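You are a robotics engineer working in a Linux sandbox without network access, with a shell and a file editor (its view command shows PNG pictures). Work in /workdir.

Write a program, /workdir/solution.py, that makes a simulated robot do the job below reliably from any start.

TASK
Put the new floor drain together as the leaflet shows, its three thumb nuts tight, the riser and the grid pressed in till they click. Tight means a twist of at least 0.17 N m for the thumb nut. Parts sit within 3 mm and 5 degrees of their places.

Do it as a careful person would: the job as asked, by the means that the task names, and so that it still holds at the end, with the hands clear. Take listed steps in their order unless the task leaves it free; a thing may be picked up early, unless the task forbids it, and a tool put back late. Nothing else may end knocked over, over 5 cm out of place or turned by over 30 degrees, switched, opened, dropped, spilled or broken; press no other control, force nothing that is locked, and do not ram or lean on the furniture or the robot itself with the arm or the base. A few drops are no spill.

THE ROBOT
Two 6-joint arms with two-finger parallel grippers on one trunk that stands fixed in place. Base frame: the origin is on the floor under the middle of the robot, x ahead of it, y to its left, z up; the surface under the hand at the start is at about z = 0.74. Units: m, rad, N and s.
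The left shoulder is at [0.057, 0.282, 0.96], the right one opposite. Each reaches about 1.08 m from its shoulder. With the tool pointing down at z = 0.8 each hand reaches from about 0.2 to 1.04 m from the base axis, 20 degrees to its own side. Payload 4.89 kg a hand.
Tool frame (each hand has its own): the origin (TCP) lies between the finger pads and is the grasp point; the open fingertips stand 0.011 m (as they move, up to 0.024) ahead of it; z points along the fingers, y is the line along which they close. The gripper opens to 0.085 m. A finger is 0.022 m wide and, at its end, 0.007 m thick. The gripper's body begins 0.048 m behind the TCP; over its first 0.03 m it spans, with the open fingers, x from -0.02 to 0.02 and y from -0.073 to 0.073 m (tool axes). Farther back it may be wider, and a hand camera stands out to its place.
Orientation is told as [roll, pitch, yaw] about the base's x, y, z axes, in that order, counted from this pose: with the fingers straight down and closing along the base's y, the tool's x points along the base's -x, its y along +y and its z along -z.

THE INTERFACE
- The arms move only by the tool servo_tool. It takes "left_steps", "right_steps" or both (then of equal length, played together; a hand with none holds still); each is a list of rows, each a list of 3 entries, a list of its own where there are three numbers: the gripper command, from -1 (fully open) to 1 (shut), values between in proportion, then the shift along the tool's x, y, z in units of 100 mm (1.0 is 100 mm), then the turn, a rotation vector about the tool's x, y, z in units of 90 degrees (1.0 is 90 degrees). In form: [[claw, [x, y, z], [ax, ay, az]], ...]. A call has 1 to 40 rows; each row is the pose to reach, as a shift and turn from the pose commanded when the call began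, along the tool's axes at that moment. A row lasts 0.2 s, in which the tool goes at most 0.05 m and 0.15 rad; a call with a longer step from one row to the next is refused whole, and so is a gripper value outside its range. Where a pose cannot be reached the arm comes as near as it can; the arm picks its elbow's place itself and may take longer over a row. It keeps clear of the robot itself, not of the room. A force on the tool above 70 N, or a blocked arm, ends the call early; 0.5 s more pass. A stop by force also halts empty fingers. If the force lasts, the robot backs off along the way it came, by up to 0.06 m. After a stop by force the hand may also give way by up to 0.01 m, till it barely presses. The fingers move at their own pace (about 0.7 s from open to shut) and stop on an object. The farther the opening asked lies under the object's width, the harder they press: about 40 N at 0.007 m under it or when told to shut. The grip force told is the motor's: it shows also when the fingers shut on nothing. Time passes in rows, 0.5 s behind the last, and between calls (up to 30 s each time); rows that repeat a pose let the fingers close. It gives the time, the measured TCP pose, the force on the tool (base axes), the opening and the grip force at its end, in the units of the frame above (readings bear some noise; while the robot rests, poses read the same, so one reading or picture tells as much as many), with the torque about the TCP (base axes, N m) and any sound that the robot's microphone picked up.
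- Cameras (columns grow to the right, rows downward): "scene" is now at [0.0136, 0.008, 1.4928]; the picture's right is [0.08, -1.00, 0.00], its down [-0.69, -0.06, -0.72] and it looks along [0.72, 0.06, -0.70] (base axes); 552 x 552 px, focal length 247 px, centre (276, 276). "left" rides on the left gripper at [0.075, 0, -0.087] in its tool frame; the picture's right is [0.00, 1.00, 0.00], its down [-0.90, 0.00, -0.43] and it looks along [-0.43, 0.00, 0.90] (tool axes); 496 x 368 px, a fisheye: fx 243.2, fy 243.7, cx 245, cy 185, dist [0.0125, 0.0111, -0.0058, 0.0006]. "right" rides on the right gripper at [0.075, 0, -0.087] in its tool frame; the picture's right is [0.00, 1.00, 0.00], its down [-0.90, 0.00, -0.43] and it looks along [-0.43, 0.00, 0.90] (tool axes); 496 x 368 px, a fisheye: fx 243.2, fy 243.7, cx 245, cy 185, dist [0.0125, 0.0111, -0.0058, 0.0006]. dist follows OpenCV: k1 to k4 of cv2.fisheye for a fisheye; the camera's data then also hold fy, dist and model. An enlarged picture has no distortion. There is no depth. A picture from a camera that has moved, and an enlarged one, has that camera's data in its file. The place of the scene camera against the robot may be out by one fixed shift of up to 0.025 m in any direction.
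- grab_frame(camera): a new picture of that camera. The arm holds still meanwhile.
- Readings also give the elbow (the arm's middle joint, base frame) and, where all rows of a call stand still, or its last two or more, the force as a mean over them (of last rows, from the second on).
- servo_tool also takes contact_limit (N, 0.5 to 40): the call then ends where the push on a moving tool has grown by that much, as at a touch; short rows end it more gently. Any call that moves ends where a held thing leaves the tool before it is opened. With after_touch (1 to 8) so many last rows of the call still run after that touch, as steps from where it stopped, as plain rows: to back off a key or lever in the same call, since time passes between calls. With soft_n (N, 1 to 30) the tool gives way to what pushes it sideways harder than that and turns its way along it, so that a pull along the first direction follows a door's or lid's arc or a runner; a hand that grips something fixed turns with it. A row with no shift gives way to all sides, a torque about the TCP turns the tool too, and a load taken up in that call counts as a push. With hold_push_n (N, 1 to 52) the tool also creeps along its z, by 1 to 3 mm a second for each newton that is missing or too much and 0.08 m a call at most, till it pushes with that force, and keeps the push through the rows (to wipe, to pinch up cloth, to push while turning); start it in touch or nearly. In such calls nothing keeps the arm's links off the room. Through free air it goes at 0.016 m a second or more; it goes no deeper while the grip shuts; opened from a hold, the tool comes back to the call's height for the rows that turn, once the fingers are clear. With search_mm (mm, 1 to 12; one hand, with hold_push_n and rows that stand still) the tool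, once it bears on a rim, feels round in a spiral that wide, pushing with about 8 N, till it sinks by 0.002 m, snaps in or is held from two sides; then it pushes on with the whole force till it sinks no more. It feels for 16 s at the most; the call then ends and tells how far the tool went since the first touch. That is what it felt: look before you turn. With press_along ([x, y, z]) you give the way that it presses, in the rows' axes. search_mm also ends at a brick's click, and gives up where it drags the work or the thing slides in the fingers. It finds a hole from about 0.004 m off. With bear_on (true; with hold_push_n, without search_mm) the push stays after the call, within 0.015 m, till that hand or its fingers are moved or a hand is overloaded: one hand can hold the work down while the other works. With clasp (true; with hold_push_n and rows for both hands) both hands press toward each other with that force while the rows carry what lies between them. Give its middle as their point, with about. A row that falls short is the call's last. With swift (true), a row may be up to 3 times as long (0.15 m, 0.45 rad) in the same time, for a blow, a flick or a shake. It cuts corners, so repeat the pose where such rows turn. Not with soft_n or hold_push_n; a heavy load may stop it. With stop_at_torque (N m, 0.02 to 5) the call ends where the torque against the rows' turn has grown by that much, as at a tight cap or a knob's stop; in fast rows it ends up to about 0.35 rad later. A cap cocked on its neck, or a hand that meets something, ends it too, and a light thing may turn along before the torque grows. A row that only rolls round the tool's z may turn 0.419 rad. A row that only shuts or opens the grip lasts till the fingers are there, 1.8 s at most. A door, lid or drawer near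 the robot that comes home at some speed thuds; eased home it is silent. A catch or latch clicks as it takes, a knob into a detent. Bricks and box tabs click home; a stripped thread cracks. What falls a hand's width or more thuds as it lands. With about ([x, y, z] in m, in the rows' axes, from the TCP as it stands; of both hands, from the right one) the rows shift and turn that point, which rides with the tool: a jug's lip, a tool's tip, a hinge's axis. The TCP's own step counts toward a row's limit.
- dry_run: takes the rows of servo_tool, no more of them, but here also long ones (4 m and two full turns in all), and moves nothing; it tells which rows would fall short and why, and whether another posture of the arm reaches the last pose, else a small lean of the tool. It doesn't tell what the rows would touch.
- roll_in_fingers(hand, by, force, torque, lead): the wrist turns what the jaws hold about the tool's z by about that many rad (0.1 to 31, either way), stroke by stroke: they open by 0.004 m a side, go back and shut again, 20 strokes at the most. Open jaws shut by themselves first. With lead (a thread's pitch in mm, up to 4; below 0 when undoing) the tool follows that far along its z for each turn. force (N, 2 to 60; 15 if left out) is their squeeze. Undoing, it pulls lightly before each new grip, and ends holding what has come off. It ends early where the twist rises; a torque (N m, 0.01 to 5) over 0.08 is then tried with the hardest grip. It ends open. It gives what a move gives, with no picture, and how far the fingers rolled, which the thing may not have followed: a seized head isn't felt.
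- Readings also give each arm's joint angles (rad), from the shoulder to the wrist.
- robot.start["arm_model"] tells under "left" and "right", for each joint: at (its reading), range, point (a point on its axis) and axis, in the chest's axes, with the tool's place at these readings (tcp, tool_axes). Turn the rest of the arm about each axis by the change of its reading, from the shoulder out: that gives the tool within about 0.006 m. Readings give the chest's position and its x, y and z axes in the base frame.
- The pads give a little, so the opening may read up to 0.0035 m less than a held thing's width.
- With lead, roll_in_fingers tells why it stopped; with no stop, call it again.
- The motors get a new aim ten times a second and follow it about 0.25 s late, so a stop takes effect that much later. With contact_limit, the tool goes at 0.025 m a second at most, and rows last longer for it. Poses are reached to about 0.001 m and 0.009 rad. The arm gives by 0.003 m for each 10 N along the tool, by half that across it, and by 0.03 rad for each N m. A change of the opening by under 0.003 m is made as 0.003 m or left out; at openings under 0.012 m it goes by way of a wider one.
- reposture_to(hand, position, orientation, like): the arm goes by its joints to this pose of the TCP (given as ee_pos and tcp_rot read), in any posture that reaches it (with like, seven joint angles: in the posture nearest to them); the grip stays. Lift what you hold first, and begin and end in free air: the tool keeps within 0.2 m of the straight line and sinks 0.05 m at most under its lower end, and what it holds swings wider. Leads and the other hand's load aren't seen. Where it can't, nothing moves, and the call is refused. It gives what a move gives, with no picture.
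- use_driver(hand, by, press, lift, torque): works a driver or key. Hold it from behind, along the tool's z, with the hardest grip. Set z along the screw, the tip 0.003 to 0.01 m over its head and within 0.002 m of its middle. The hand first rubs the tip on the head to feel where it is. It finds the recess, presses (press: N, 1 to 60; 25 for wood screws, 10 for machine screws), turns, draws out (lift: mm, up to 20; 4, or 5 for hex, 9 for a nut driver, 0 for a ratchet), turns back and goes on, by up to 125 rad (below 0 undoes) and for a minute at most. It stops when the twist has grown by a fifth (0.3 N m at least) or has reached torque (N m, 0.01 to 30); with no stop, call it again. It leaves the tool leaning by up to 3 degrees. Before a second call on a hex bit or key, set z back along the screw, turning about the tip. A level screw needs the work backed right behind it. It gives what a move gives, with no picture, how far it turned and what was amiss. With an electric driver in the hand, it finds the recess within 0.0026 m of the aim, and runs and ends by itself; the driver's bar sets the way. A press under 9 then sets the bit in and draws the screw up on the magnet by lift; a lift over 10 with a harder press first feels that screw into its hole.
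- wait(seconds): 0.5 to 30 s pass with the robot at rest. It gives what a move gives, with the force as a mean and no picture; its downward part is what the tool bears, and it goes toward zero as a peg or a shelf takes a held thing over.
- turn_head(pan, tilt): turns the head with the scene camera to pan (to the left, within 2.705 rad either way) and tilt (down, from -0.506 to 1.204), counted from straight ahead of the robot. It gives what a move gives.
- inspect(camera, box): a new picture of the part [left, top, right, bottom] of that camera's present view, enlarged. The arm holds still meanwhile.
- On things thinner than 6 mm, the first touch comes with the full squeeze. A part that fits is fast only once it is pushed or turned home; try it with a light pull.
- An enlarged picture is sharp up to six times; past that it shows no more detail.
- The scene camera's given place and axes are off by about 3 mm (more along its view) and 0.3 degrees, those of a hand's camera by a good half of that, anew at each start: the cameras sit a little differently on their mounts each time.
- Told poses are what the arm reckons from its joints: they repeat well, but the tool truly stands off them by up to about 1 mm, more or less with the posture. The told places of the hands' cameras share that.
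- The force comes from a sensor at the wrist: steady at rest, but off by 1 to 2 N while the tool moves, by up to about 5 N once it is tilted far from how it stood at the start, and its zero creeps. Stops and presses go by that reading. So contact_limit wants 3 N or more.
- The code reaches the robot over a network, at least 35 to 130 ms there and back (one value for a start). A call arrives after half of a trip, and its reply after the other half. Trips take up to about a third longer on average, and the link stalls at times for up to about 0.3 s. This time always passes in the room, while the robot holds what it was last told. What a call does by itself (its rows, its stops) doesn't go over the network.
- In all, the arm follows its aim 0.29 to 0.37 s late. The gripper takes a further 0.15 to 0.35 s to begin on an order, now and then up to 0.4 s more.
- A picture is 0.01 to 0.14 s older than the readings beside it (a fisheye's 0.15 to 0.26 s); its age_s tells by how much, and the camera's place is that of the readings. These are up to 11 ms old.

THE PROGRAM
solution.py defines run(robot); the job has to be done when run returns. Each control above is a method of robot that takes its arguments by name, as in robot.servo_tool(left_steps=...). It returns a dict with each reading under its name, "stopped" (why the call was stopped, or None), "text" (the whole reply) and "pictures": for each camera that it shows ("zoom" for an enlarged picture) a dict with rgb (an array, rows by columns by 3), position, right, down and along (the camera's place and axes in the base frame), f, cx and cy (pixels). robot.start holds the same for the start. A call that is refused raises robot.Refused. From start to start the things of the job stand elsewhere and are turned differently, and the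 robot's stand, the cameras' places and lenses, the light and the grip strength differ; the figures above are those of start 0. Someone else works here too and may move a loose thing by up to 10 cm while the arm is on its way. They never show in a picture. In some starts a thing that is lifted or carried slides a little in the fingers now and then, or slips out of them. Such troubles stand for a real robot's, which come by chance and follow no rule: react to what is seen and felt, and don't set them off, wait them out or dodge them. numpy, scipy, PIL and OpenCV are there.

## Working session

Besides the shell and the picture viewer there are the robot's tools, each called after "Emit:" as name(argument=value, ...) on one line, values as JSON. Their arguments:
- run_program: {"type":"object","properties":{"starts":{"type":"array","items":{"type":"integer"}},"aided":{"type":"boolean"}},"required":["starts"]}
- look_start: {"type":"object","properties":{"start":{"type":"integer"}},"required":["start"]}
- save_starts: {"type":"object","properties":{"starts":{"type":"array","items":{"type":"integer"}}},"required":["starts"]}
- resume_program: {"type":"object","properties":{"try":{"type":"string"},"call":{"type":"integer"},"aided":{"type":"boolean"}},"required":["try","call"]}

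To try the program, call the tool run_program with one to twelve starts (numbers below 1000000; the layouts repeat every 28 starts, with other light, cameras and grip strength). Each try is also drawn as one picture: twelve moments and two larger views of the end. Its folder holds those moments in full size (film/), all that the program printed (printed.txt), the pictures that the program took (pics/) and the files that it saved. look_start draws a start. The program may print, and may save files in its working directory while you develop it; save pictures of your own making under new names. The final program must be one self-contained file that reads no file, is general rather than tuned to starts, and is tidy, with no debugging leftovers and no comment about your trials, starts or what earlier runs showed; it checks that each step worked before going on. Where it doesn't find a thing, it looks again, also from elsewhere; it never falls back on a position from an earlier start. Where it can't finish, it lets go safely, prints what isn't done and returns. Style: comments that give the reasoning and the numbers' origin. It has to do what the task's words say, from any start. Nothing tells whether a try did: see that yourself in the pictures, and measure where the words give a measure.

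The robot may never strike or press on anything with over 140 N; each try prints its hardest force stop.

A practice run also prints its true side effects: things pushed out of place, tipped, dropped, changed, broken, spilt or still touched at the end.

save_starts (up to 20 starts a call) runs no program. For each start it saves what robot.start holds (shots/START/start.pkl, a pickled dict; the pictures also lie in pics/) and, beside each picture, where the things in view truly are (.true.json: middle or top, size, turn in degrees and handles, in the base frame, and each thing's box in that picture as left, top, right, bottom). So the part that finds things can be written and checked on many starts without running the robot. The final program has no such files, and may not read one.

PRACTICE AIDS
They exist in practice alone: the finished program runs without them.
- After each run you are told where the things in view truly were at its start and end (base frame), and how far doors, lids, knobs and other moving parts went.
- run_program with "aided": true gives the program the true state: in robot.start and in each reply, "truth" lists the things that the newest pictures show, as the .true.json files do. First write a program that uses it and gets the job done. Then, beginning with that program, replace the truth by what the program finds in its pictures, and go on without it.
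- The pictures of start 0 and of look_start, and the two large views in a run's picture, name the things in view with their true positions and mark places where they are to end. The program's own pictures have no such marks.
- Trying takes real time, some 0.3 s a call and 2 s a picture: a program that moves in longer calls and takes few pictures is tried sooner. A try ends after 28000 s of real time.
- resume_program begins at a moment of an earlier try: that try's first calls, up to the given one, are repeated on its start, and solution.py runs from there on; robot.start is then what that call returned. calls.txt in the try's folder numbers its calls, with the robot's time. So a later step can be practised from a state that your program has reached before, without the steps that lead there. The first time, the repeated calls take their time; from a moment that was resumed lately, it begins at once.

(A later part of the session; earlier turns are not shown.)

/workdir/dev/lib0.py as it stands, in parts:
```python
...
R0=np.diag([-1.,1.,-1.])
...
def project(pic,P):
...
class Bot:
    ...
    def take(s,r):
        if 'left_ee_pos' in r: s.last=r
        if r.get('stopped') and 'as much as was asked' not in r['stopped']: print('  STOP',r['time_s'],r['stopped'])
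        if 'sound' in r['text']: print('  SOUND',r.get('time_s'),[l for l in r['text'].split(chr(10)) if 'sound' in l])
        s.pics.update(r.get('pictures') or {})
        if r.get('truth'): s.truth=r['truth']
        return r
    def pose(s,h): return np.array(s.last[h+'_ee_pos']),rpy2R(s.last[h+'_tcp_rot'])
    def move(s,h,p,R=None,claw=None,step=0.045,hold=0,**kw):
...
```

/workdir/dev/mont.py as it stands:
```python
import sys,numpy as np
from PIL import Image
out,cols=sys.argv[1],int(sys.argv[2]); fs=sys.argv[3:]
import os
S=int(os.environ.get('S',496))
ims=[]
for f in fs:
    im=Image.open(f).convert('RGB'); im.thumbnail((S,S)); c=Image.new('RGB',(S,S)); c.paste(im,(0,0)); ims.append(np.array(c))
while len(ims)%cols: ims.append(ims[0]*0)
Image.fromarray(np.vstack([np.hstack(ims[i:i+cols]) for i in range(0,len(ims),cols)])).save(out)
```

Emit:
resume_program(try="runs/009_start0", call=109, aided=true)

```text
start 0: the program ran to its end; ended at 253 s after 87 calls; force stops 0; side effects: none; picture: runs/010_start0/film.png
truly, at the start (base frame, m): drain pot middle [0.772, 0.075, 0.777], turned -168.0 degrees; trap cup middle [0.828, 0.248, 0.762], turned 159.0 degrees; flange seal middle [0.84, -0.139, 0.754], turned -82.0 degrees; clamp ring middle [0.698, 0.415, 0.756], turned -105.0 degrees; hair sieve middle [0.935, 0.151, 0.754], turned 8.0 degrees; thumb nut middle [0.957, 0.347, 0.748], turned 156.0 degrees; thumb nut middle [0.742, 0.253, 0.748], turned 103.0 degrees; thumb nut middle [0.603, 0.079, 0.748], turned 147.0 degrees; drain riser middle [0.684, -0.116, 0.782], turned 87.0 degrees; drain grid middle [0.696, -0.251, 0.748], turned 94.0 degrees; seal rest middle [0.84, -0.139, 0.746], turned -82.0 degrees; ring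 rest middle [0.698, 0.415, 0.746], turned -105.0 degrees
truly, at the end (base frame, m): drain pot middle [0.773, 0.076, 0.777], turned -168.0 degrees; trap cup middle [0.771, 0.087, 0.766], turned 160.0 degrees; clamp ring middle [0.771, 0.087, 0.806], turned -167.0 degrees; hair sieve middle [0.772, 0.087, 0.822], turned 8.0 degrees; thumb nut middle [0.957, 0.347, 0.748], turned 156.0 degrees; thumb nut middle [0.757, 0.15, 0.817], turned 135.0 degrees; thumb nut middle [0.603, 0.079, 0.748], turned 147.0 degrees; drain riser middle [0.771, 0.087, 0.801], turned 88.0 degrees; drain grid middle [0.771, 0.087, 0.847], turned 95.0 degrees; ring rest middle [0.698, 0.415, 0.746], turned -105.0 degrees; seal rest middle [0.84, -0.139, 0.746], turned -82.0 degrees; drain leaflet middle [1.137, 0.115, 0.873], turned -83.0 degrees
op=None {'heard': 'snap'}
   true drain riser [0.769, 0.087, 0.8] 88.0 1 [0.758, 0.843]
push 40: t=202.1 p=[0.77, 0.0874, 0.852] r=[0.0, -0.016, -0.349] F=[-4.1, -1.2, 39.0] M=[-0.49, 0.25, -0.02] w=0.0855 g=2.8 stop=None 
   true drain riser [0.769, 0.087, 0.8] 88.0 1 [0.757, 0.843]
sieve grip: t=213.6 p=[0.9341, 0.1518, 0.7765] r=[0.0, -0.264, -0.168] F=[0.0, -1.8, -0.8] M=[0.23, -0.04, 0.07] w=0.0135 g=29.0 stop=None 
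lift: t=215.0 p=[0.9331, 0.1519, 0.9016] r=[0.0, -0.262, -0.168] F=[0.6, -1.0, -2.0] M=[0.13, 0.03, 0.03] w=0.0135 g=28.4 stop=None 
   true hair sieve [0.935, 0.152, 0.88] 8.0 0 [0.865, 0.895]
   true hair sieve [0.769, 0.087, 0.844] 8.0 0 [0.83, 0.859]
down: t=221.7 p=[0.7684, 0.087, 0.8441] r=[-0.003, -0.264, -0.176] F=[0.0, -1.9, 0.6] M=[0.22, -0.05, 0.09] w=0.0135 g=28.9 stop=stopped in row 15 (l 
   true hair sieve [0.77, 0.087, 0.822] 8.0 0 [0.807, 0.837]
   true hair sieve [0.77, 0.087, 0.822] 8.0 0 [0.807, 0.837]
grid grip: t=233.8 p=[0.6962, -0.2511, 0.7705] r=[0.007, -0.002, 0.0] F=[-0.6, -0.5, -0.1] M=[0.08, -0.09, 0.0] w=0.028 g=39.4 stop=None 
   true drain grid [0.696, -0.251, 0.868] 95.0 0 [0.86, 0.877]
   true drain grid [0.77, 0.086, 0.855] 95.0 0 [0.846, 0.864]
down: t=241.4 p=[0.7697, 0.0867, 0.8725] r=[0.002, -0.002, 0.0] F=[-0.7, 0.1, -0.8] M=[0.07, 0.03, 0.0] w=0.028 g=38.6 stop=stopped in row 8 (ri 
   true drain grid [0.77, 0.087, 0.85] 95.0 0 [0.841, 0.859]
push 8: t=243.3 p=[0.7697, 0.0868, 0.87] r=[0.002, -0.002, 0.0] F=[-3.3, 0.9, 6.8] M=[0.03, 0.11, -0.02] w=0.028 g=38.7 stop=None 
   true drain riser [0.769, 0.087, 0.801] 88.0 0 [0.759, 0.844]
   true drain grid [0.77, 0.087, 0.848] 95.0 0 [0.839, 0.857]
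push 16: t=245.1 p=[0.7697, 0.0869, 0.8697] r=[0.002, -0.005, 0.0] F=[-3.2, 1.0, 15.2] M=[-0.07, 0.07, -0.01] w=0.028 g=39.0 stop=None 
   true drain riser [0.77, 0.087, 0.801] 88.0 0 [0.759, 0.844]
   true drain grid [0.77, 0.087, 0.848] 95.0 0 [0.839, 0.857]
push 25: t=247.0 p=[0.7697, 0.0873, 0.8688] r=[0.0, -0.007, -0.002] F=[-7.0, -0.5, 23.7] M=[-0.13, 0.14, -0.05] w=0.028 g=39.4 stop=None {'heard': 'snap'}
   true drain riser [0.77, 0.087, 0.801] 88.0 1 [0.758, 0.844]
   true drain grid [0.77, 0.087, 0.847] 94.0 1 [0.837, 0.856]
push 35: t=248.9 p=[0.7697, 0.0872, 0.8663] r=[0.005, -0.012, -0.002] F=[-6.6, -2.1, 32.8] M=[0.05, 0.06, -0.04] w=0.028 g=39.3 stop=None {'heard': 'snap'}
   true drain riser [0.77, 0.087, 0.8] 88.0 0 [0.758, 0.842]
   true drain grid [0.77, 0.087, 0.846] 95.0 0 [0.837, 0.854]
```

```bash
cd /workdir; R=$(ls -d runs/* | tail -1); echo $R; grep -v "0.748\]" $R/printed.txt | cut -c1-230 | head -32; python3 dev/mont.py pics/a.png 4 $(ls $R/pics/*.png | grep -v scene | tail -7)
```

```text
runs/010_start0
-0.358 [0.18, 0.01, 0.16] 0.0235
-0.749 [0.09, 0.03, 0.26] 0.0232
-1.159 [0.03, 0.01, 0.29] 0.0232
-1.552 [0.08, -0.09, 0.36] 0.0232
-1.952 [0.12, -0.01, 0.36] 0.0235
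-2.358 [0.08, 0.03, 0.2] 0.0232
-2.747 [0.08, 0.03, 0.4] 0.0235
   true drain pot [0.773, 0.076, 0.778] -169.0 1 [0.739, 0.817]
   true thumb nut [0.758, 0.149, 0.818] 133.0 1 [0.81, 0.827]
   true drain pot [0.772, 0.076, 0.777] -169.0 0 [0.74, 0.815]
riser grip: t=176.5 p=[0.6678, -0.16, 0.8262] r=[0.002, -0.004, -0.347] F=[0.2, 0.1, 0.2] M=[0.07, 0.05, 0.01] w=0.0085 g=39.5 stop=None 
   true drain riser [0.683, -0.117, 0.782] 88.0 0 [0.74, 0.824]
lift: t=177.9 p=[0.6676, -0.1598, 0.9261] r=[0.0, -0.004, -0.347] F=[0.2, 0.0, -1.5] M=[-0.05, 0.05, -0.03] w=0.0085 g=40.0 stop=None 
   true drain riser [0.683, -0.117, 0.882] 88.0 0 [0.84, 0.924]
hover: t=181.3 p=[0.7538, 0.0433, 0.859] r=[0.0, 0.002, -0.347] F=[0.0, -0.5, -0.7] M=[0.02, 0.04, 0.0] w=0.0085 g=39.5 stop=None 
   true drain riser [0.768, 0.086, 0.814] 88.0 0 [0.772, 0.857]
down: t=185.8 p=[0.7543, 0.0435, 0.846] r=[0.0, 0.0, -0.347] F=[0.3, -0.3, 0.3] M=[0.01, 0.03, 0.0] w=0.0085 g=39.9 stop=stopped in row 18 (r 
   true drain pot [0.77, 0.076, 0.777] -168.0 0 [0.74, 0.815]
   true drain riser [0.769, 0.087, 0.802] 88.0 0 [0.759, 0.844]
   true drain pot [0.77, 0.076, 0.777] -168.0 0 [0.74, 0.815]
   true drain riser [0.768, 0.087, 0.801] 88.0 0 [0.759, 0.844]
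touch: t=194.7 p=[0.7696, 0.0866, 0.8544] r=[-0.002, 0.0, -0.347] F=[0.1, 0.3, 1.4] M=[-0.07, 0.04, -0.01] w=0.0853 g=0.4 stop=stopped in row 14 (r 
push 10: t=196.5 p=[0.7698, 0.0866, 0.8539] r=[-0.002, -0.003, -0.347] F=[-0.4, -0.7, 9.2] M=[-0.12, 0.15, -0.03] w=0.0855 g=1.4 stop=None 
   true drain riser [0.768, 0.087, 0.801] 88.0 0 [0.759, 0.844]
push 20: t=198.4 p=[0.7699, 0.0869, 0.8531] r=[-0.002, -0.007, -0.349] F=[-0.8, -1.0, 20.5] M=[-0.32, 0.19, -0.05] w=0.0855 g=2.1 stop=None 
   true drain riser [0.769, 0.087, 0.801] 88.0 1 [0.758, 0.844]
push 30: t=200.2 p=[0.77, 0.0875, 0.8524] r=[-0.004, -0.011, -0.349] F=[-2.5, -1.3, 29.9] M=[-0.43, 0.24, -0.02] w=0.0855 g=2.5 stop=None {'heard': 'snap'}
   true drain riser [0.769, 0.087, 0.8] 88.0 1 [0.758, 0.843]
push 40: t=202.1 p=[0.77, 0.0874, 0.852] r=[0.0, -0.016, -0.349] F=[-4.1, -1.2, 39.0] M=[-0.49, 0.25, -0.02] w=0.0855 g=2.8 stop=None 
   true drain riser [0.769, 0.087, 0.8] 88.0 1 [0.757, 0.843]
sieve grip: t=213.6 p=[0.9341, 0.1518, 0.7765] r=[0.0, -0.264, -0.168] F=[0.0, -1.8, -0.8] M=[0.23, -0.04, 0.07] w=0.0135 g=29.0 stop=None 
lift: t=215.0 p=[0.9331, 0.1519, 0.9016] r=[0.0, -0.262, -0.168] F=[0.6, -1.0, -2.0] M=[0.13, 0.03, 0.03] w=0.0135 g=28.4 stop=None 
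```

View /workdir/pics/a.png

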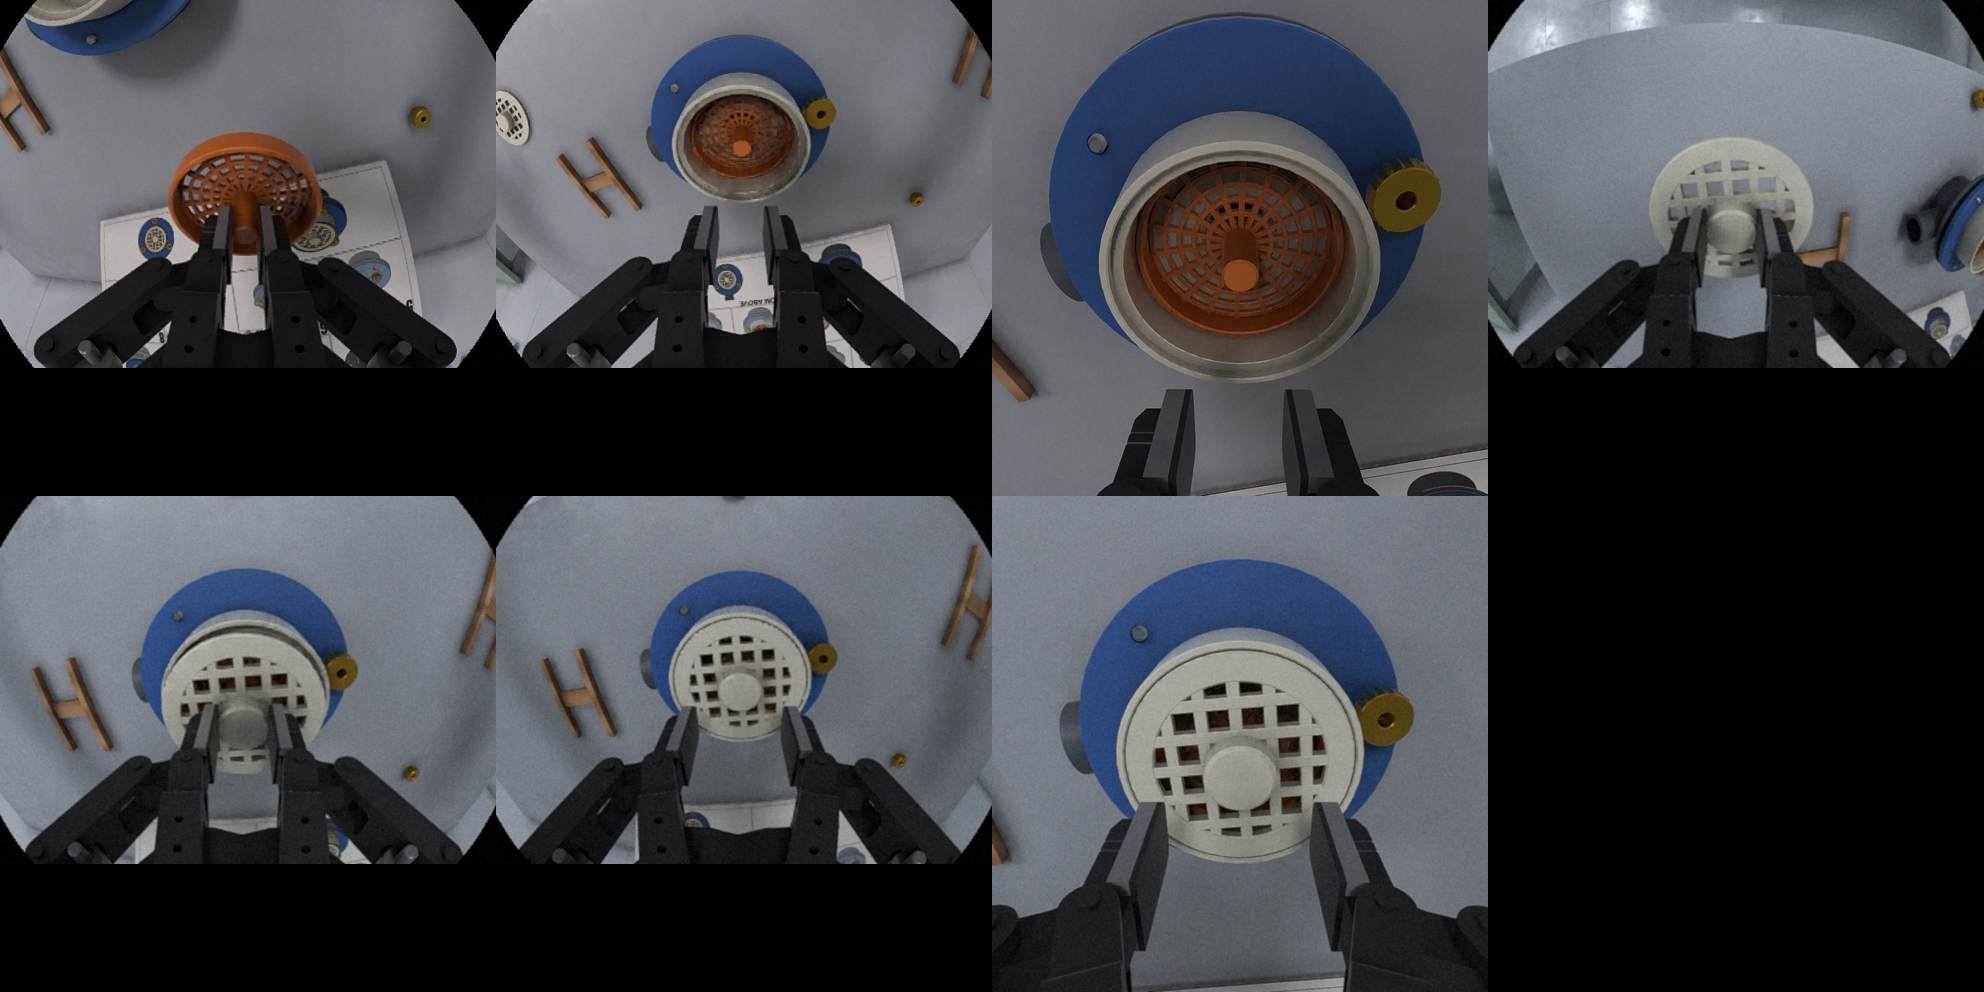

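```bash
cd /workdir; cat > dev/c1.py <<'EOF'
UP=np.array([0,0,1.])
def frame(yaw,lean=(0,0)):
    return Rot.from_rotvec([-lean[1],lean[0],0]).as_matrix()@Rot.from_rotvec([0,0,yaw]).as_matrix()@R0
def stretch(side,p,R):
    W=p-0.2422*R[:,2]-np.array([0.06,0.42*side,0.96])
    az=np.arctan2(W[1],W[0])+side*np.arcsin(0.134/np.hypot(W[0],W[1]))
    e=np.array([np.cos(az),np.sin(az),0]); k=np.cross(R[:,2],np.cross(UP,e)); k/=np.linalg.norm(k)
    w=W-0.0998*k
    return np.hypot(w@e,w[2]),az
def run(robot):
    b=Bot(robot); out=[]
    def save(tag,h,pic): out.append(dict(tag=tag,hand=h,pic=pic,pose=b.pose(h),w=b.last[h+'_width'],truth=b.truth))
    S={'left':1,'right':-1}; T={}
    for h in S: b.move(h,[0.78,0.2*S[h],1.18],frame(0),hold=1)
    for h in S:
        save('survey',h,b.take(robot.grab_frame(camera=h))['pictures'][h])
        for t in b.truth: T[(t['name'],tuple(t['centre']))]=t
    for h in S: b.move(h,[0.55,0.42*S[h],1.0],frame(0))
    def zoom(h,c,rad):
        p,R=b.pose(h); st=robot.start['pictures'][h]
        pic=dict(st,position=p+R@[0.075,0,-0.087],right=R[:,1],down=R@[-0.903,0,-0.43],along=R@[-0.43,0,0.903])
        a=np.linspace(0,6.28,16); uv=project(pic,c+rad*np.stack([np.cos(a),np.sin(a),0*a],1))
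        box=[int(max(0,uv[:,0].min())),int(max(0,uv[:,1].min())),int(min(496,uv[:,0].max())),int(min(368,uv[:,1].max()))]
        return b.take(robot.inspect(camera=h,box=box))['pictures']['zoom']
    for h in S:
        for (name,c),t in T.items():
            c=np.array(c)
            if 'rest' in name or 'leaflet' in name: continue
            if name=='drain pot':
                az=stretch(S[h],c,frame(0))[1]
                for dy in (0,1.5*S[h]):
                    R=frame(az+dy); p=np.array([c[0],c[1],0.92])+R[:,0]*0.035
                    while stretch(S[h],p,R)[0]>0.8: p-=0.005*np.array([np.cos(az),np.sin(az),0])
                    b.move(h,p,R,hold=2); save(name,h,zoom(h,c+UP*0.019,0.105))
                continue
            if (c[1]>0)!=(h=='left'): continue
            az=stretch(S[h],c,frame(0))[1]; e=np.array([np.cos(az),np.sin(az)])
            for tilt in np.radians(np.arange(0,45,5)):
                R=frame(az,-e*tilt); p=np.array([c[0],c[1],max(t['foot_top_z'][1]+0.05,0.86 if tilt>0.3 else 0)])-R[:,2]*0.02
                if stretch(S[h],p,R)[0]<0.805: break
            b.move(h,[*b.pose(h)[0][:2],0.92]); b.move(h,[p[0],p[1],0.92],R); b.move(h,p,R,hold=2)
            save(name,h,zoom(h,c,t['size'][0]/2+0.025))
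        b.move(h,[*b.pose(h)[0][:2],0.92]); b.move(h,[0.55,0.42*S[h],1.0],frame(0))
    pickle.dump(out,open('data.pkl','wb'))
EOF
cat dev/lib0.py dev/c1.py > solution.py
```

```text
(no output)
```

Emit:
run_program(starts=[1,2,3,6,7,10], aided=true)

```text
start 1: the program ran to its end; ended at 75 s after 54 calls; force stops 0; side effects: none; picture: runs/011_start1/film.png
truly, at the start (base frame, m): drain pot middle [0.863, 0.062, 0.777], turned -90.0 degrees; trap cup middle [1.04, 0.004, 0.762], turned -44.0 degrees; flange seal middle [0.928, -0.163, 0.754], turned -97.0 degrees; clamp ring middle [0.902, 0.372, 0.756], turned -64.0 degrees; hair sieve middle [1.078, 0.265, 0.754], turned -14.0 degrees; thumb nut middle [0.942, 0.175, 0.748], turned -96.0 degrees; thumb nut middle [0.808, 0.199, 0.748], turned 2.0 degrees; thumb nut middle [0.722, 0.132, 0.748], turned -173.0 degrees; drain riser middle [0.759, -0.166, 0.782], turned 114.0 degrees; drain grid middle [0.86, -0.368, 0.748], turned 120.0 degrees; ring rest middle [0.902, 0.372, 0.746], turned -64.0 degrees
truly, at the end (base frame, m): drain pot middle [0.863, 0.062, 0.777], turned -90.0 degrees; trap cup middle [1.04, 0.004, 0.762], turned -44.0 degrees; flange seal middle [0.928, -0.163, 0.754], turned -97.0 degrees; clamp ring middle [0.902, 0.372, 0.756], turned -64.0 degrees; hair sieve middle [1.078, 0.265, 0.754], turned -14.0 degrees; thumb nut middle [0.942, 0.175, 0.748], turned -96.0 degrees; thumb nut middle [0.808, 0.199, 0.748], turned 2.0 degrees; thumb nut middle [0.722, 0.132, 0.748], turned -173.0 degrees; drain riser middle [0.759, -0.166, 0.782], turned 114.0 degrees; drain grid middle [0.86, -0.368, 0.748], turned 120.0 degrees; ring rest middle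 [0.902, 0.372, 0.746], turned -64.0 degrees

start 2: the program ran to its end; ended at 72 s after 54 calls; force stops 0; side effects: none; picture: runs/011_start2/film.png
truly, at the start (base frame, m): drain pot middle [0.74, -0.019, 0.777], turned -102.0 degrees; trap cup middle [0.917, -0.099, 0.762], turned -80.0 degrees; flange seal middle [0.871, -0.232, 0.754], turned -77.0 degrees; clamp ring middle [0.71, 0.256, 0.756], turned -95.0 degrees; hair sieve middle [1.018, 0.203, 0.754], turned 79.0 degrees; thumb nut middle [0.629, 0.113, 0.748], turned 129.0 degrees; thumb nut middle [0.665, -0.169, 0.748], turned 80.0 degrees; thumb nut middle [0.835, 0.144, 0.748], turned -4.0 degrees; drain riser middle [0.677, -0.27, 0.782], turned -157.0 degrees; drain grid middle [0.68, -0.467, 0.748], turned -91.0 degrees; ring rest middle [0.71, 0.256, 0.746], turned -95.0 degrees; seal rest middle [0.871, -0.232, 0.746], turned -77.0 degrees
truly, at the end (base frame, m): drain pot middle [0.74, -0.019, 0.777], turned -102.0 degrees; trap cup middle [0.917, -0.099, 0.762], turned -80.0 degrees; flange seal middle [0.871, -0.232, 0.754], turned -77.0 degrees; clamp ring middle [0.71, 0.256, 0.756], turned -95.0 degrees; hair sieve middle [1.018, 0.203, 0.754], turned 79.0 degrees; thumb nut middle [0.629, 0.113, 0.748], turned 129.0 degrees; thumb nut middle [0.665, -0.169, 0.748], turned 80.0 degrees; thumb nut middle [0.835, 0.144, 0.748], turned -4.0 degrees; drain riser middle [0.677, -0.27, 0.782], turned -157.0 degrees; drain grid middle [0.68, -0.467, 0.748], turned -91.0 degrees; ring rest middle [0.71, 0.256, 0.746], turned -95.0 degrees

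start 3: the program ran to its end; ended at 81 s after 54 calls; force stops 0; side effects: none; picture: runs/011_start3/film.png
truly, at the start (base frame, m): drain pot middle [0.817, -0.049, 0.777], turned -84.0 degrees; trap cup middle [0.665, -0.041, 0.762], turned -137.0 degrees; flange seal middle [0.848, -0.21, 0.754], turned -90.0 degrees; clamp ring middle [0.736, 0.313, 0.756], turned -73.0 degrees; hair sieve middle [0.863, 0.103, 0.754], turned -1.0 degrees; thumb nut middle [0.638, 0.092, 0.748], turned 70.0 degrees; thumb nut middle [0.875, 0.222, 0.748], turned -177.0 degrees; thumb nut middle [0.689, -0.158, 0.748], turned 54.0 degrees; drain riser middle [0.692, -0.262, 0.782], turned -30.0 degrees; drain grid middle [0.857, -0.46, 0.748], turned 173.0 degrees; ring rest middle [0.736, 0.313, 0.746], turned -73.0 degrees; seal rest middle [0.848, -0.21, 0.746], turned -90.0 degrees
truly, at the end (base frame, m): drain pot middle [0.817, -0.049, 0.777], turned -84.0 degrees; trap cup middle [0.665, -0.041, 0.762], turned -137.0 degrees; flange seal middle [0.848, -0.21, 0.754], turned -90.0 degrees; clamp ring middle [0.736, 0.313, 0.756], turned -73.0 degrees; hair sieve middle [0.863, 0.103, 0.754], turned -1.0 degrees; thumb nut middle [0.638, 0.092, 0.748], turned 70.0 degrees; thumb nut middle [0.875, 0.222, 0.748], turned -177.0 degrees; thumb nut middle [0.689, -0.158, 0.748], turned 54.0 degrees; drain riser middle [0.692, -0.262, 0.782], turned -30.0 degrees; drain grid middle [0.857, -0.46, 0.748], turned 173.0 degrees; ring rest middle [0.736, 0.313, 0.746], turned -73.0 degrees; seal rest middle [0.848, -0.21, 0.746], turned -90.0 degrees

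start 6: the program ran to its end; ended at 72 s after 54 calls; force stops 0; side effects: none; picture: runs/011_start6/film.png
truly, at the start (base frame, m): drain pot middle [0.793, 0.091, 0.777], turned 86.0 degrees; trap cup middle [0.701, 0.256, 0.762], turned -44.0 degrees; flange seal middle [0.884, -0.123, 0.754], turned -71.0 degrees; clamp ring middle [0.706, 0.4, 0.756], turned -94.0 degrees; hair sieve middle [0.915, 0.267, 0.754], turned 57.0 degrees; thumb nut middle [0.827, 0.291, 0.748], turned -12.0 degrees; thumb nut middle [0.954, 0.174, 0.748], turned -142.0 degrees; thumb nut middle [0.609, 0.145, 0.748], turned -156.0 degrees; drain riser middle [0.698, -0.15, 0.782], turned 21.0 degrees; drain grid middle [0.695, -0.304, 0.748], turned 159.0 degrees; ring rest middle [0.706, 0.4, 0.746], turned -94.0 degrees
truly, at the end (base frame, m): drain pot middle [0.793, 0.091, 0.777], turned 86.0 degrees; trap cup middle [0.701, 0.256, 0.762], turned -44.0 degrees; flange seal middle [0.884, -0.123, 0.754], turned -71.0 degrees; clamp ring middle [0.706, 0.4, 0.756], turned -94.0 degrees; hair sieve middle [0.915, 0.267, 0.754], turned 57.0 degrees; thumb nut middle [0.827, 0.291, 0.748], turned -12.0 degrees; thumb nut middle [0.954, 0.174, 0.748], turned -142.0 degrees; thumb nut middle [0.609, 0.145, 0.748], turned -156.0 degrees; drain riser middle [0.698, -0.15, 0.782], turned 21.0 degrees; drain grid middle [0.695, -0.304, 0.748], turned 159.0 degrees; ring rest middle [0.706, 0.4, 0.746], turned -94.0 degrees

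start 7: the program ran to its end; ended at 79 s after 54 calls; force stops 0; side effects: none; picture: runs/011_start7/film.png
truly, at the start (base frame, m): drain pot middle [0.833, -0.098, 0.777], turned -84.0 degrees; trap cup middle [0.674, -0.035, 0.762], turned 23.0 degrees; flange seal middle [0.874, -0.272, 0.754], turned -98.0 degrees; clamp ring middle [0.738, 0.269, 0.756], turned -88.0 degrees; hair sieve middle [0.934, 0.13, 0.754], turned 76.0 degrees; thumb nut middle [0.674, -0.24, 0.748], turned 48.0 degrees; thumb nut middle [0.723, 0.056, 0.748], turned -39.0 degrees; thumb nut middle [0.981, -0.076, 0.748], turned -121.0 degrees; drain riser middle [0.965, -0.429, 0.782], turned 137.0 degrees; drain grid middle [0.747, -0.479, 0.748], turned -14.0 degrees; ring rest middle [0.738, 0.269, 0.746], turned -88.0 degrees; seal rest middle [0.874, -0.272, 0.746], turned -98.0 degrees
truly, at the end (base frame, m): drain pot middle [0.833, -0.098, 0.777], turned -84.0 degrees; trap cup middle [0.674, -0.035, 0.762], turned 23.0 degrees; flange seal middle [0.874, -0.272, 0.754], turned -98.0 degrees; clamp ring middle [0.738, 0.269, 0.756], turned -88.0 degrees; hair sieve middle [0.934, 0.13, 0.754], turned 76.0 degrees; thumb nut middle [0.674, -0.24, 0.748], turned 48.0 degrees; thumb nut middle [0.723, 0.056, 0.748], turned -39.0 degrees; thumb nut middle [0.981, -0.076, 0.748], turned -121.0 degrees; drain riser middle [0.965, -0.429, 0.782], turned 137.0 degrees; drain grid middle [0.747, -0.479, 0.748], turned -14.0 degrees; ring rest middle [0.738, 0.269, 0.746], turned -88.0 degrees; seal rest middle [0.874, -0.272, 0.746], turned -98.0 degrees

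start 10: the program ran to its end; ended at 78 s after 54 calls; force stops 0; side effects: none; picture: runs/011_start10/film.png
truly, at the start (base frame, m): drain pot middle [0.864, 0.024, 0.777], turned -106.0 degrees; trap cup middle [1.025, 0.047, 0.762], turned -126.0 degrees; flange seal middle [0.926, -0.192, 0.754], turned -70.0 degrees; clamp ring middle [0.833, 0.353, 0.756], turned -111.0 degrees; hair sieve middle [0.803, 0.186, 0.754], turned -167.0 degrees; thumb nut middle [0.691, 0.194, 0.748], turned -78.0 degrees; thumb nut middle [0.721, -0.005, 0.748], turned 46.0 degrees; thumb nut middle [0.785, -0.209, 0.748], turned 95.0 degrees; drain riser middle [0.958, -0.412, 0.782], turned -131.0 degrees; drain grid middle [0.773, -0.363, 0.748], turned 18.0 degrees; ring rest middle [0.833, 0.353, 0.746], turned -111.0 degrees
truly, at the end (base frame, m): drain pot middle [0.864, 0.024, 0.777], turned -106.0 degrees; trap cup middle [1.025, 0.047, 0.762], turned -126.0 degrees; flange seal middle [0.926, -0.192, 0.754], turned -70.0 degrees; clamp ring middle [0.833, 0.353, 0.756], turned -111.0 degrees; hair sieve middle [0.803, 0.186, 0.754], turned -167.0 degrees; thumb nut middle [0.691, 0.194, 0.748], turned -78.0 degrees; thumb nut middle [0.721, -0.005, 0.748], turned 46.0 degrees; thumb nut middle [0.785, -0.209, 0.748], turned 95.0 degrees; drain riser middle [0.958, -0.412, 0.782], turned -131.0 degrees; drain grid middle [0.773, -0.363, 0.748], turned 18.0 degrees; ring rest middle [0.833, 0.353, 0.746], turned -111.0 degrees
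```

```bash
cd /workdir; ls -d runs/*/data.pkl
```

```text
runs/011_start1/data.pkl
runs/011_start10/data.pkl
runs/011_start2/data.pkl
runs/011_start3/data.pkl
runs/011_start6/data.pkl
runs/011_start7/data.pkl
```

```bash
cd /workdir; ls; ls dev runs; cat dev/lib0.py; cat dev/c1.py
```

```text
dev
pics
runs
shots
show.py
solution.py
start0
dev:
c1.py
e1.py
e2.py
e3.py
e4.py
e5.py
e6.py
e7.py
lib0.py
meas.py
mont.py

runs:
001_start0
003_start0
004_start0
005_start0
006_start0
007_start0
008_start0
009_start0
010_start0
011_start1
011_start10
011_start2
011_start3
011_start6
011_start7
import numpy as np, cv2, pickle
from scipy.spatial.transform import Rotation as Rot
R0=np.diag([-1.,1.,-1.])
def rpy2R(rpy): return Rot.from_euler('xyz',rpy).as_matrix()@R0
def down(yaw,pitch=0.,roll=0.): return rpy2R([roll,pitch,yaw])
def project(pic,P):
    P=np.atleast_2d(P)-pic['position']
    x,y,z=P@pic['right'],P@pic['down'],P@pic['along']
    if pic.get('model')=='fisheye':
        r=np.hypot(x,y); th=np.arctan2(r,z); k=pic['dist']
        td=th*(1+k[0]*th**2+k[1]*th**4+k[2]*th**6+k[3]*th**8)
        s=td/np.maximum(r,1e-9)
        return np.stack([pic['cx']+pic['f']*x*s,pic['cy']+pic['fy']*y*s],1)
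    return np.stack([pic['cx']+pic['f']*x/z,pic['cy']+pic['f']*y/z],1)
class Bot:
    def __init__(s,robot):
        s.r=robot; s.last=robot.start; s.claw={'left':-1.,'right':-1.}; s.pics=dict(robot.start['pictures']); s.log=[]
        s.truth=robot.start.get('truth')
    def take(s,r):
        if 'left_ee_pos' in r: s.last=r
        if r.get('stopped') and 'as much as was asked' not in r['stopped']: print('  STOP',r['time_s'],r['stopped'])
        if 'sound' in r['text']: print('  SOUND',r.get('time_s'),[l for l in r['text'].split(chr(10)) if 'sound' in l])
        s.pics.update(r.get('pictures') or {})
        if r.get('truth'): s.truth=r['truth']
        return r
    def pose(s,h): return np.array(s.last[h+'_ee_pos']),rpy2R(s.last[h+'_tcp_rot'])
    def move(s,h,p,R=None,claw=None,step=0.045,hold=0,**kw):
        p0,Ra=s.pose(h)
        if R is None: R=Ra
        if claw is not None: s.claw[h]=claw
        d=Ra.T@(np.array(p)-p0); w=Rot.from_matrix(Ra.T@R).as_rotvec()
        n=max(1,int(np.ceil(max(np.linalg.norm(d)/step,np.linalg.norm(w)/0.14))))
        rows=[[s.claw[h],list(d*10*(i+1)/n),list(w/(np.pi/2)*(i+1)/n)] for i in range(n)]
        rows+=[rows[-1]]*hold
        return s.take(s.r.servo_tool(**{h+'_steps':rows},**kw))
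    def zoom(s,h,P,rad,name=None):
        pic=s.take(s.r.grab_frame(camera=h))['pictures'][h]
        c=project(pic,P)[0]; d=np.linalg.norm(np.array(P)-pic['position']); w=rad/d*pic['f']
        H,W=pic['rgb'].shape[:2]
        box=[int(max(0,c[0]-w)),int(max(0,c[1]-w)),int(min(W,c[0]+w)),int(min(H,c[1]+w))]
        z=s.take(s.r.inspect(camera=h,box=box))['pictures']['zoom']
        if name: pickle.dump(z,open(name+'.pkl','wb'))
        return z
    def say(s,tag=''):
        print(tag,'|',s.last['text'].replace('\n','; '))
    def pr(s,tag,h):
        L=s.last
        extra={k:v for k,v in L.items() if not any(k.startswith(x) for x in ('left_','right_','chest','head','truth','pictures','text','time_s','stopped','left joints','right joints'))}
        print(f"{tag}: t={L['time_s']} p={L[h+'_ee_pos']} r={L[h+'_tcp_rot']} F={L[h+'_wrist_force']} M={L[h+'_wrist_torque']} w={L[h+'_width']} g={L[h+'_finger_force']} stop={str(L['stopped'])[:20]} {extra or ''}")
    def grip(s,h,w,n=1):
        s.claw[h]=float(np.clip(1-2*w/0.085,-1,1))
        return s.take(s.r.servo_tool(**{h+'_steps':[[s.claw[h],[0,0,0],[0,0,0]]]*n}))
    def rel(s,h,d,**kw):
        p,R=s.pose(h); return s.move(h,p+np.array(d),R,**kw)
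    def still(s,h,n,**kw):
        return s.take(s.r.servo_tool(**{h+'_steps':[[s.claw[h],[0,0,0],[0,0,0]]]*n},**kw))
    def tr(s,*names):
        s.take(s.r.grab_frame(camera='scene'))
        for t in s.truth:
            if t['name'] in names: print('   true',t['name'],t['centre'],t['yaw'],t['tilt'],t['foot_top_z'])
def tip(w): return min(0.024,0.011+np.sqrt(0.05714**2-(0.037575-(0.085-w)/2)**2)-0.043045)
def u(deg): return np.array([np.cos(np.radians(deg)),np.sin(np.radians(deg)),0])
UP=np.array([0,0,1.])
def frame(yaw,lean=(0,0)):
    return Rot.from_rotvec([-lean[1],lean[0],0]).as_matrix()@Rot.from_rotvec([0,0,yaw]).as_matrix()@R0
def stretch(side,p,R):
    W=p-0.2422*R[:,2]-np.array([0.06,0.42*side,0.96])
    az=np.arctan2(W[1],W[0])+side*np.arcsin(0.134/np.hypot(W[0],W[1]))
    e=np.array([np.cos(az),np.sin(az),0]); k=np.cross(R[:,2],np.cross(UP,e)); k/=np.linalg.norm(k)
    w=W-0.0998*k
    return np.hypot(w@e,w[2]),az
def run(robot):
    b=Bot(robot); out=[]
    def save(tag,h,pic): out.append(dict(tag=tag,hand=h,pic=pic,pose=b.pose(h),w=b.last[h+'_width'],truth=b.truth))
    S={'left':1,'right':-1}; T={}
    for h in S: b.move(h,[0.78,0.2*S[h],1.18],frame(0),hold=1)
    for h in S:
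        save('survey',h,b.take(robot.grab_frame(camera=h))['pictures'][h])
        for t in b.truth: T[(t['name'],tuple(t['centre']))]=t
    for h in S: b.move(h,[0.55,0.42*S[h],1.0],frame(0))
    def zoom(h,c,rad):
        p,R=b.pose(h); st=robot.start['pictures'][h]
        pic=dict(st,position=p+R@[0.075,0,-0.087],right=R[:,1],down=R@[-0.903,0,-0.43],along=R@[-0.43,0,0.903])
        a=np.linspace(0,6.28,16); uv=project(pic,c+rad*np.stack([np.cos(a),np.sin(a),0*a],1))
        box=[int(max(0,uv[:,0].min())),int(max(0,uv[:,1].min())),int(min(496,uv[:,0].max())),int(min(368,uv[:,1].max()))]
        return b.take(robot.inspect(camera=h,box=box))['pictures']['zoom']
    for h in S:
        for (name,c),t in T.items():
            c=np.array(c)
            if 'rest' in name or 'leaflet' in name: continue
            if name=='drain pot':
                az=stretch(S[h],c,frame(0))[1]
                for dy in (0,1.5*S[h]):
                    R=frame(az+dy); p=np.array([c[0],c[1],0.92])+R[:,0]*0.035
                    while stretch(S[h],p,R)[0]>0.8: p-=0.005*np.array([np.cos(az),np.sin(az),0])
                    b.move(h,p,R,hold=2); save(name,h,zoom(h,c+UP*0.019,0.105))
                continue
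            if (c[1]>0)!=(h=='left'): continue
            az=stretch(S[h],c,frame(0))[1]; e=np.array([np.cos(az),np.sin(az)])
            for tilt in np.radians(np.arange(0,45,5)):
                R=frame(az,-e*tilt); p=np.array([c[0],c[1],max(t['foot_top_z'][1]+0.05,0.86 if tilt>0.3 else 0)])-R[:,2]*0.02
                if stretch(S[h],p,R)[0]<0.805: break
            b.move(h,[*b.pose(h)[0][:2],0.92]); b.move(h,[p[0],p[1],0.92],R); b.move(h,p,R,hold=2)
            save(name,h,zoom(h,c,t['size'][0]/2+0.025))
        b.move(h,[*b.pose(h)[0][:2],0.92]); b.move(h,[0.55,0.42*S[h],1.0],frame(0))
    pickle.dump(out,open('data.pkl','wb'))
```

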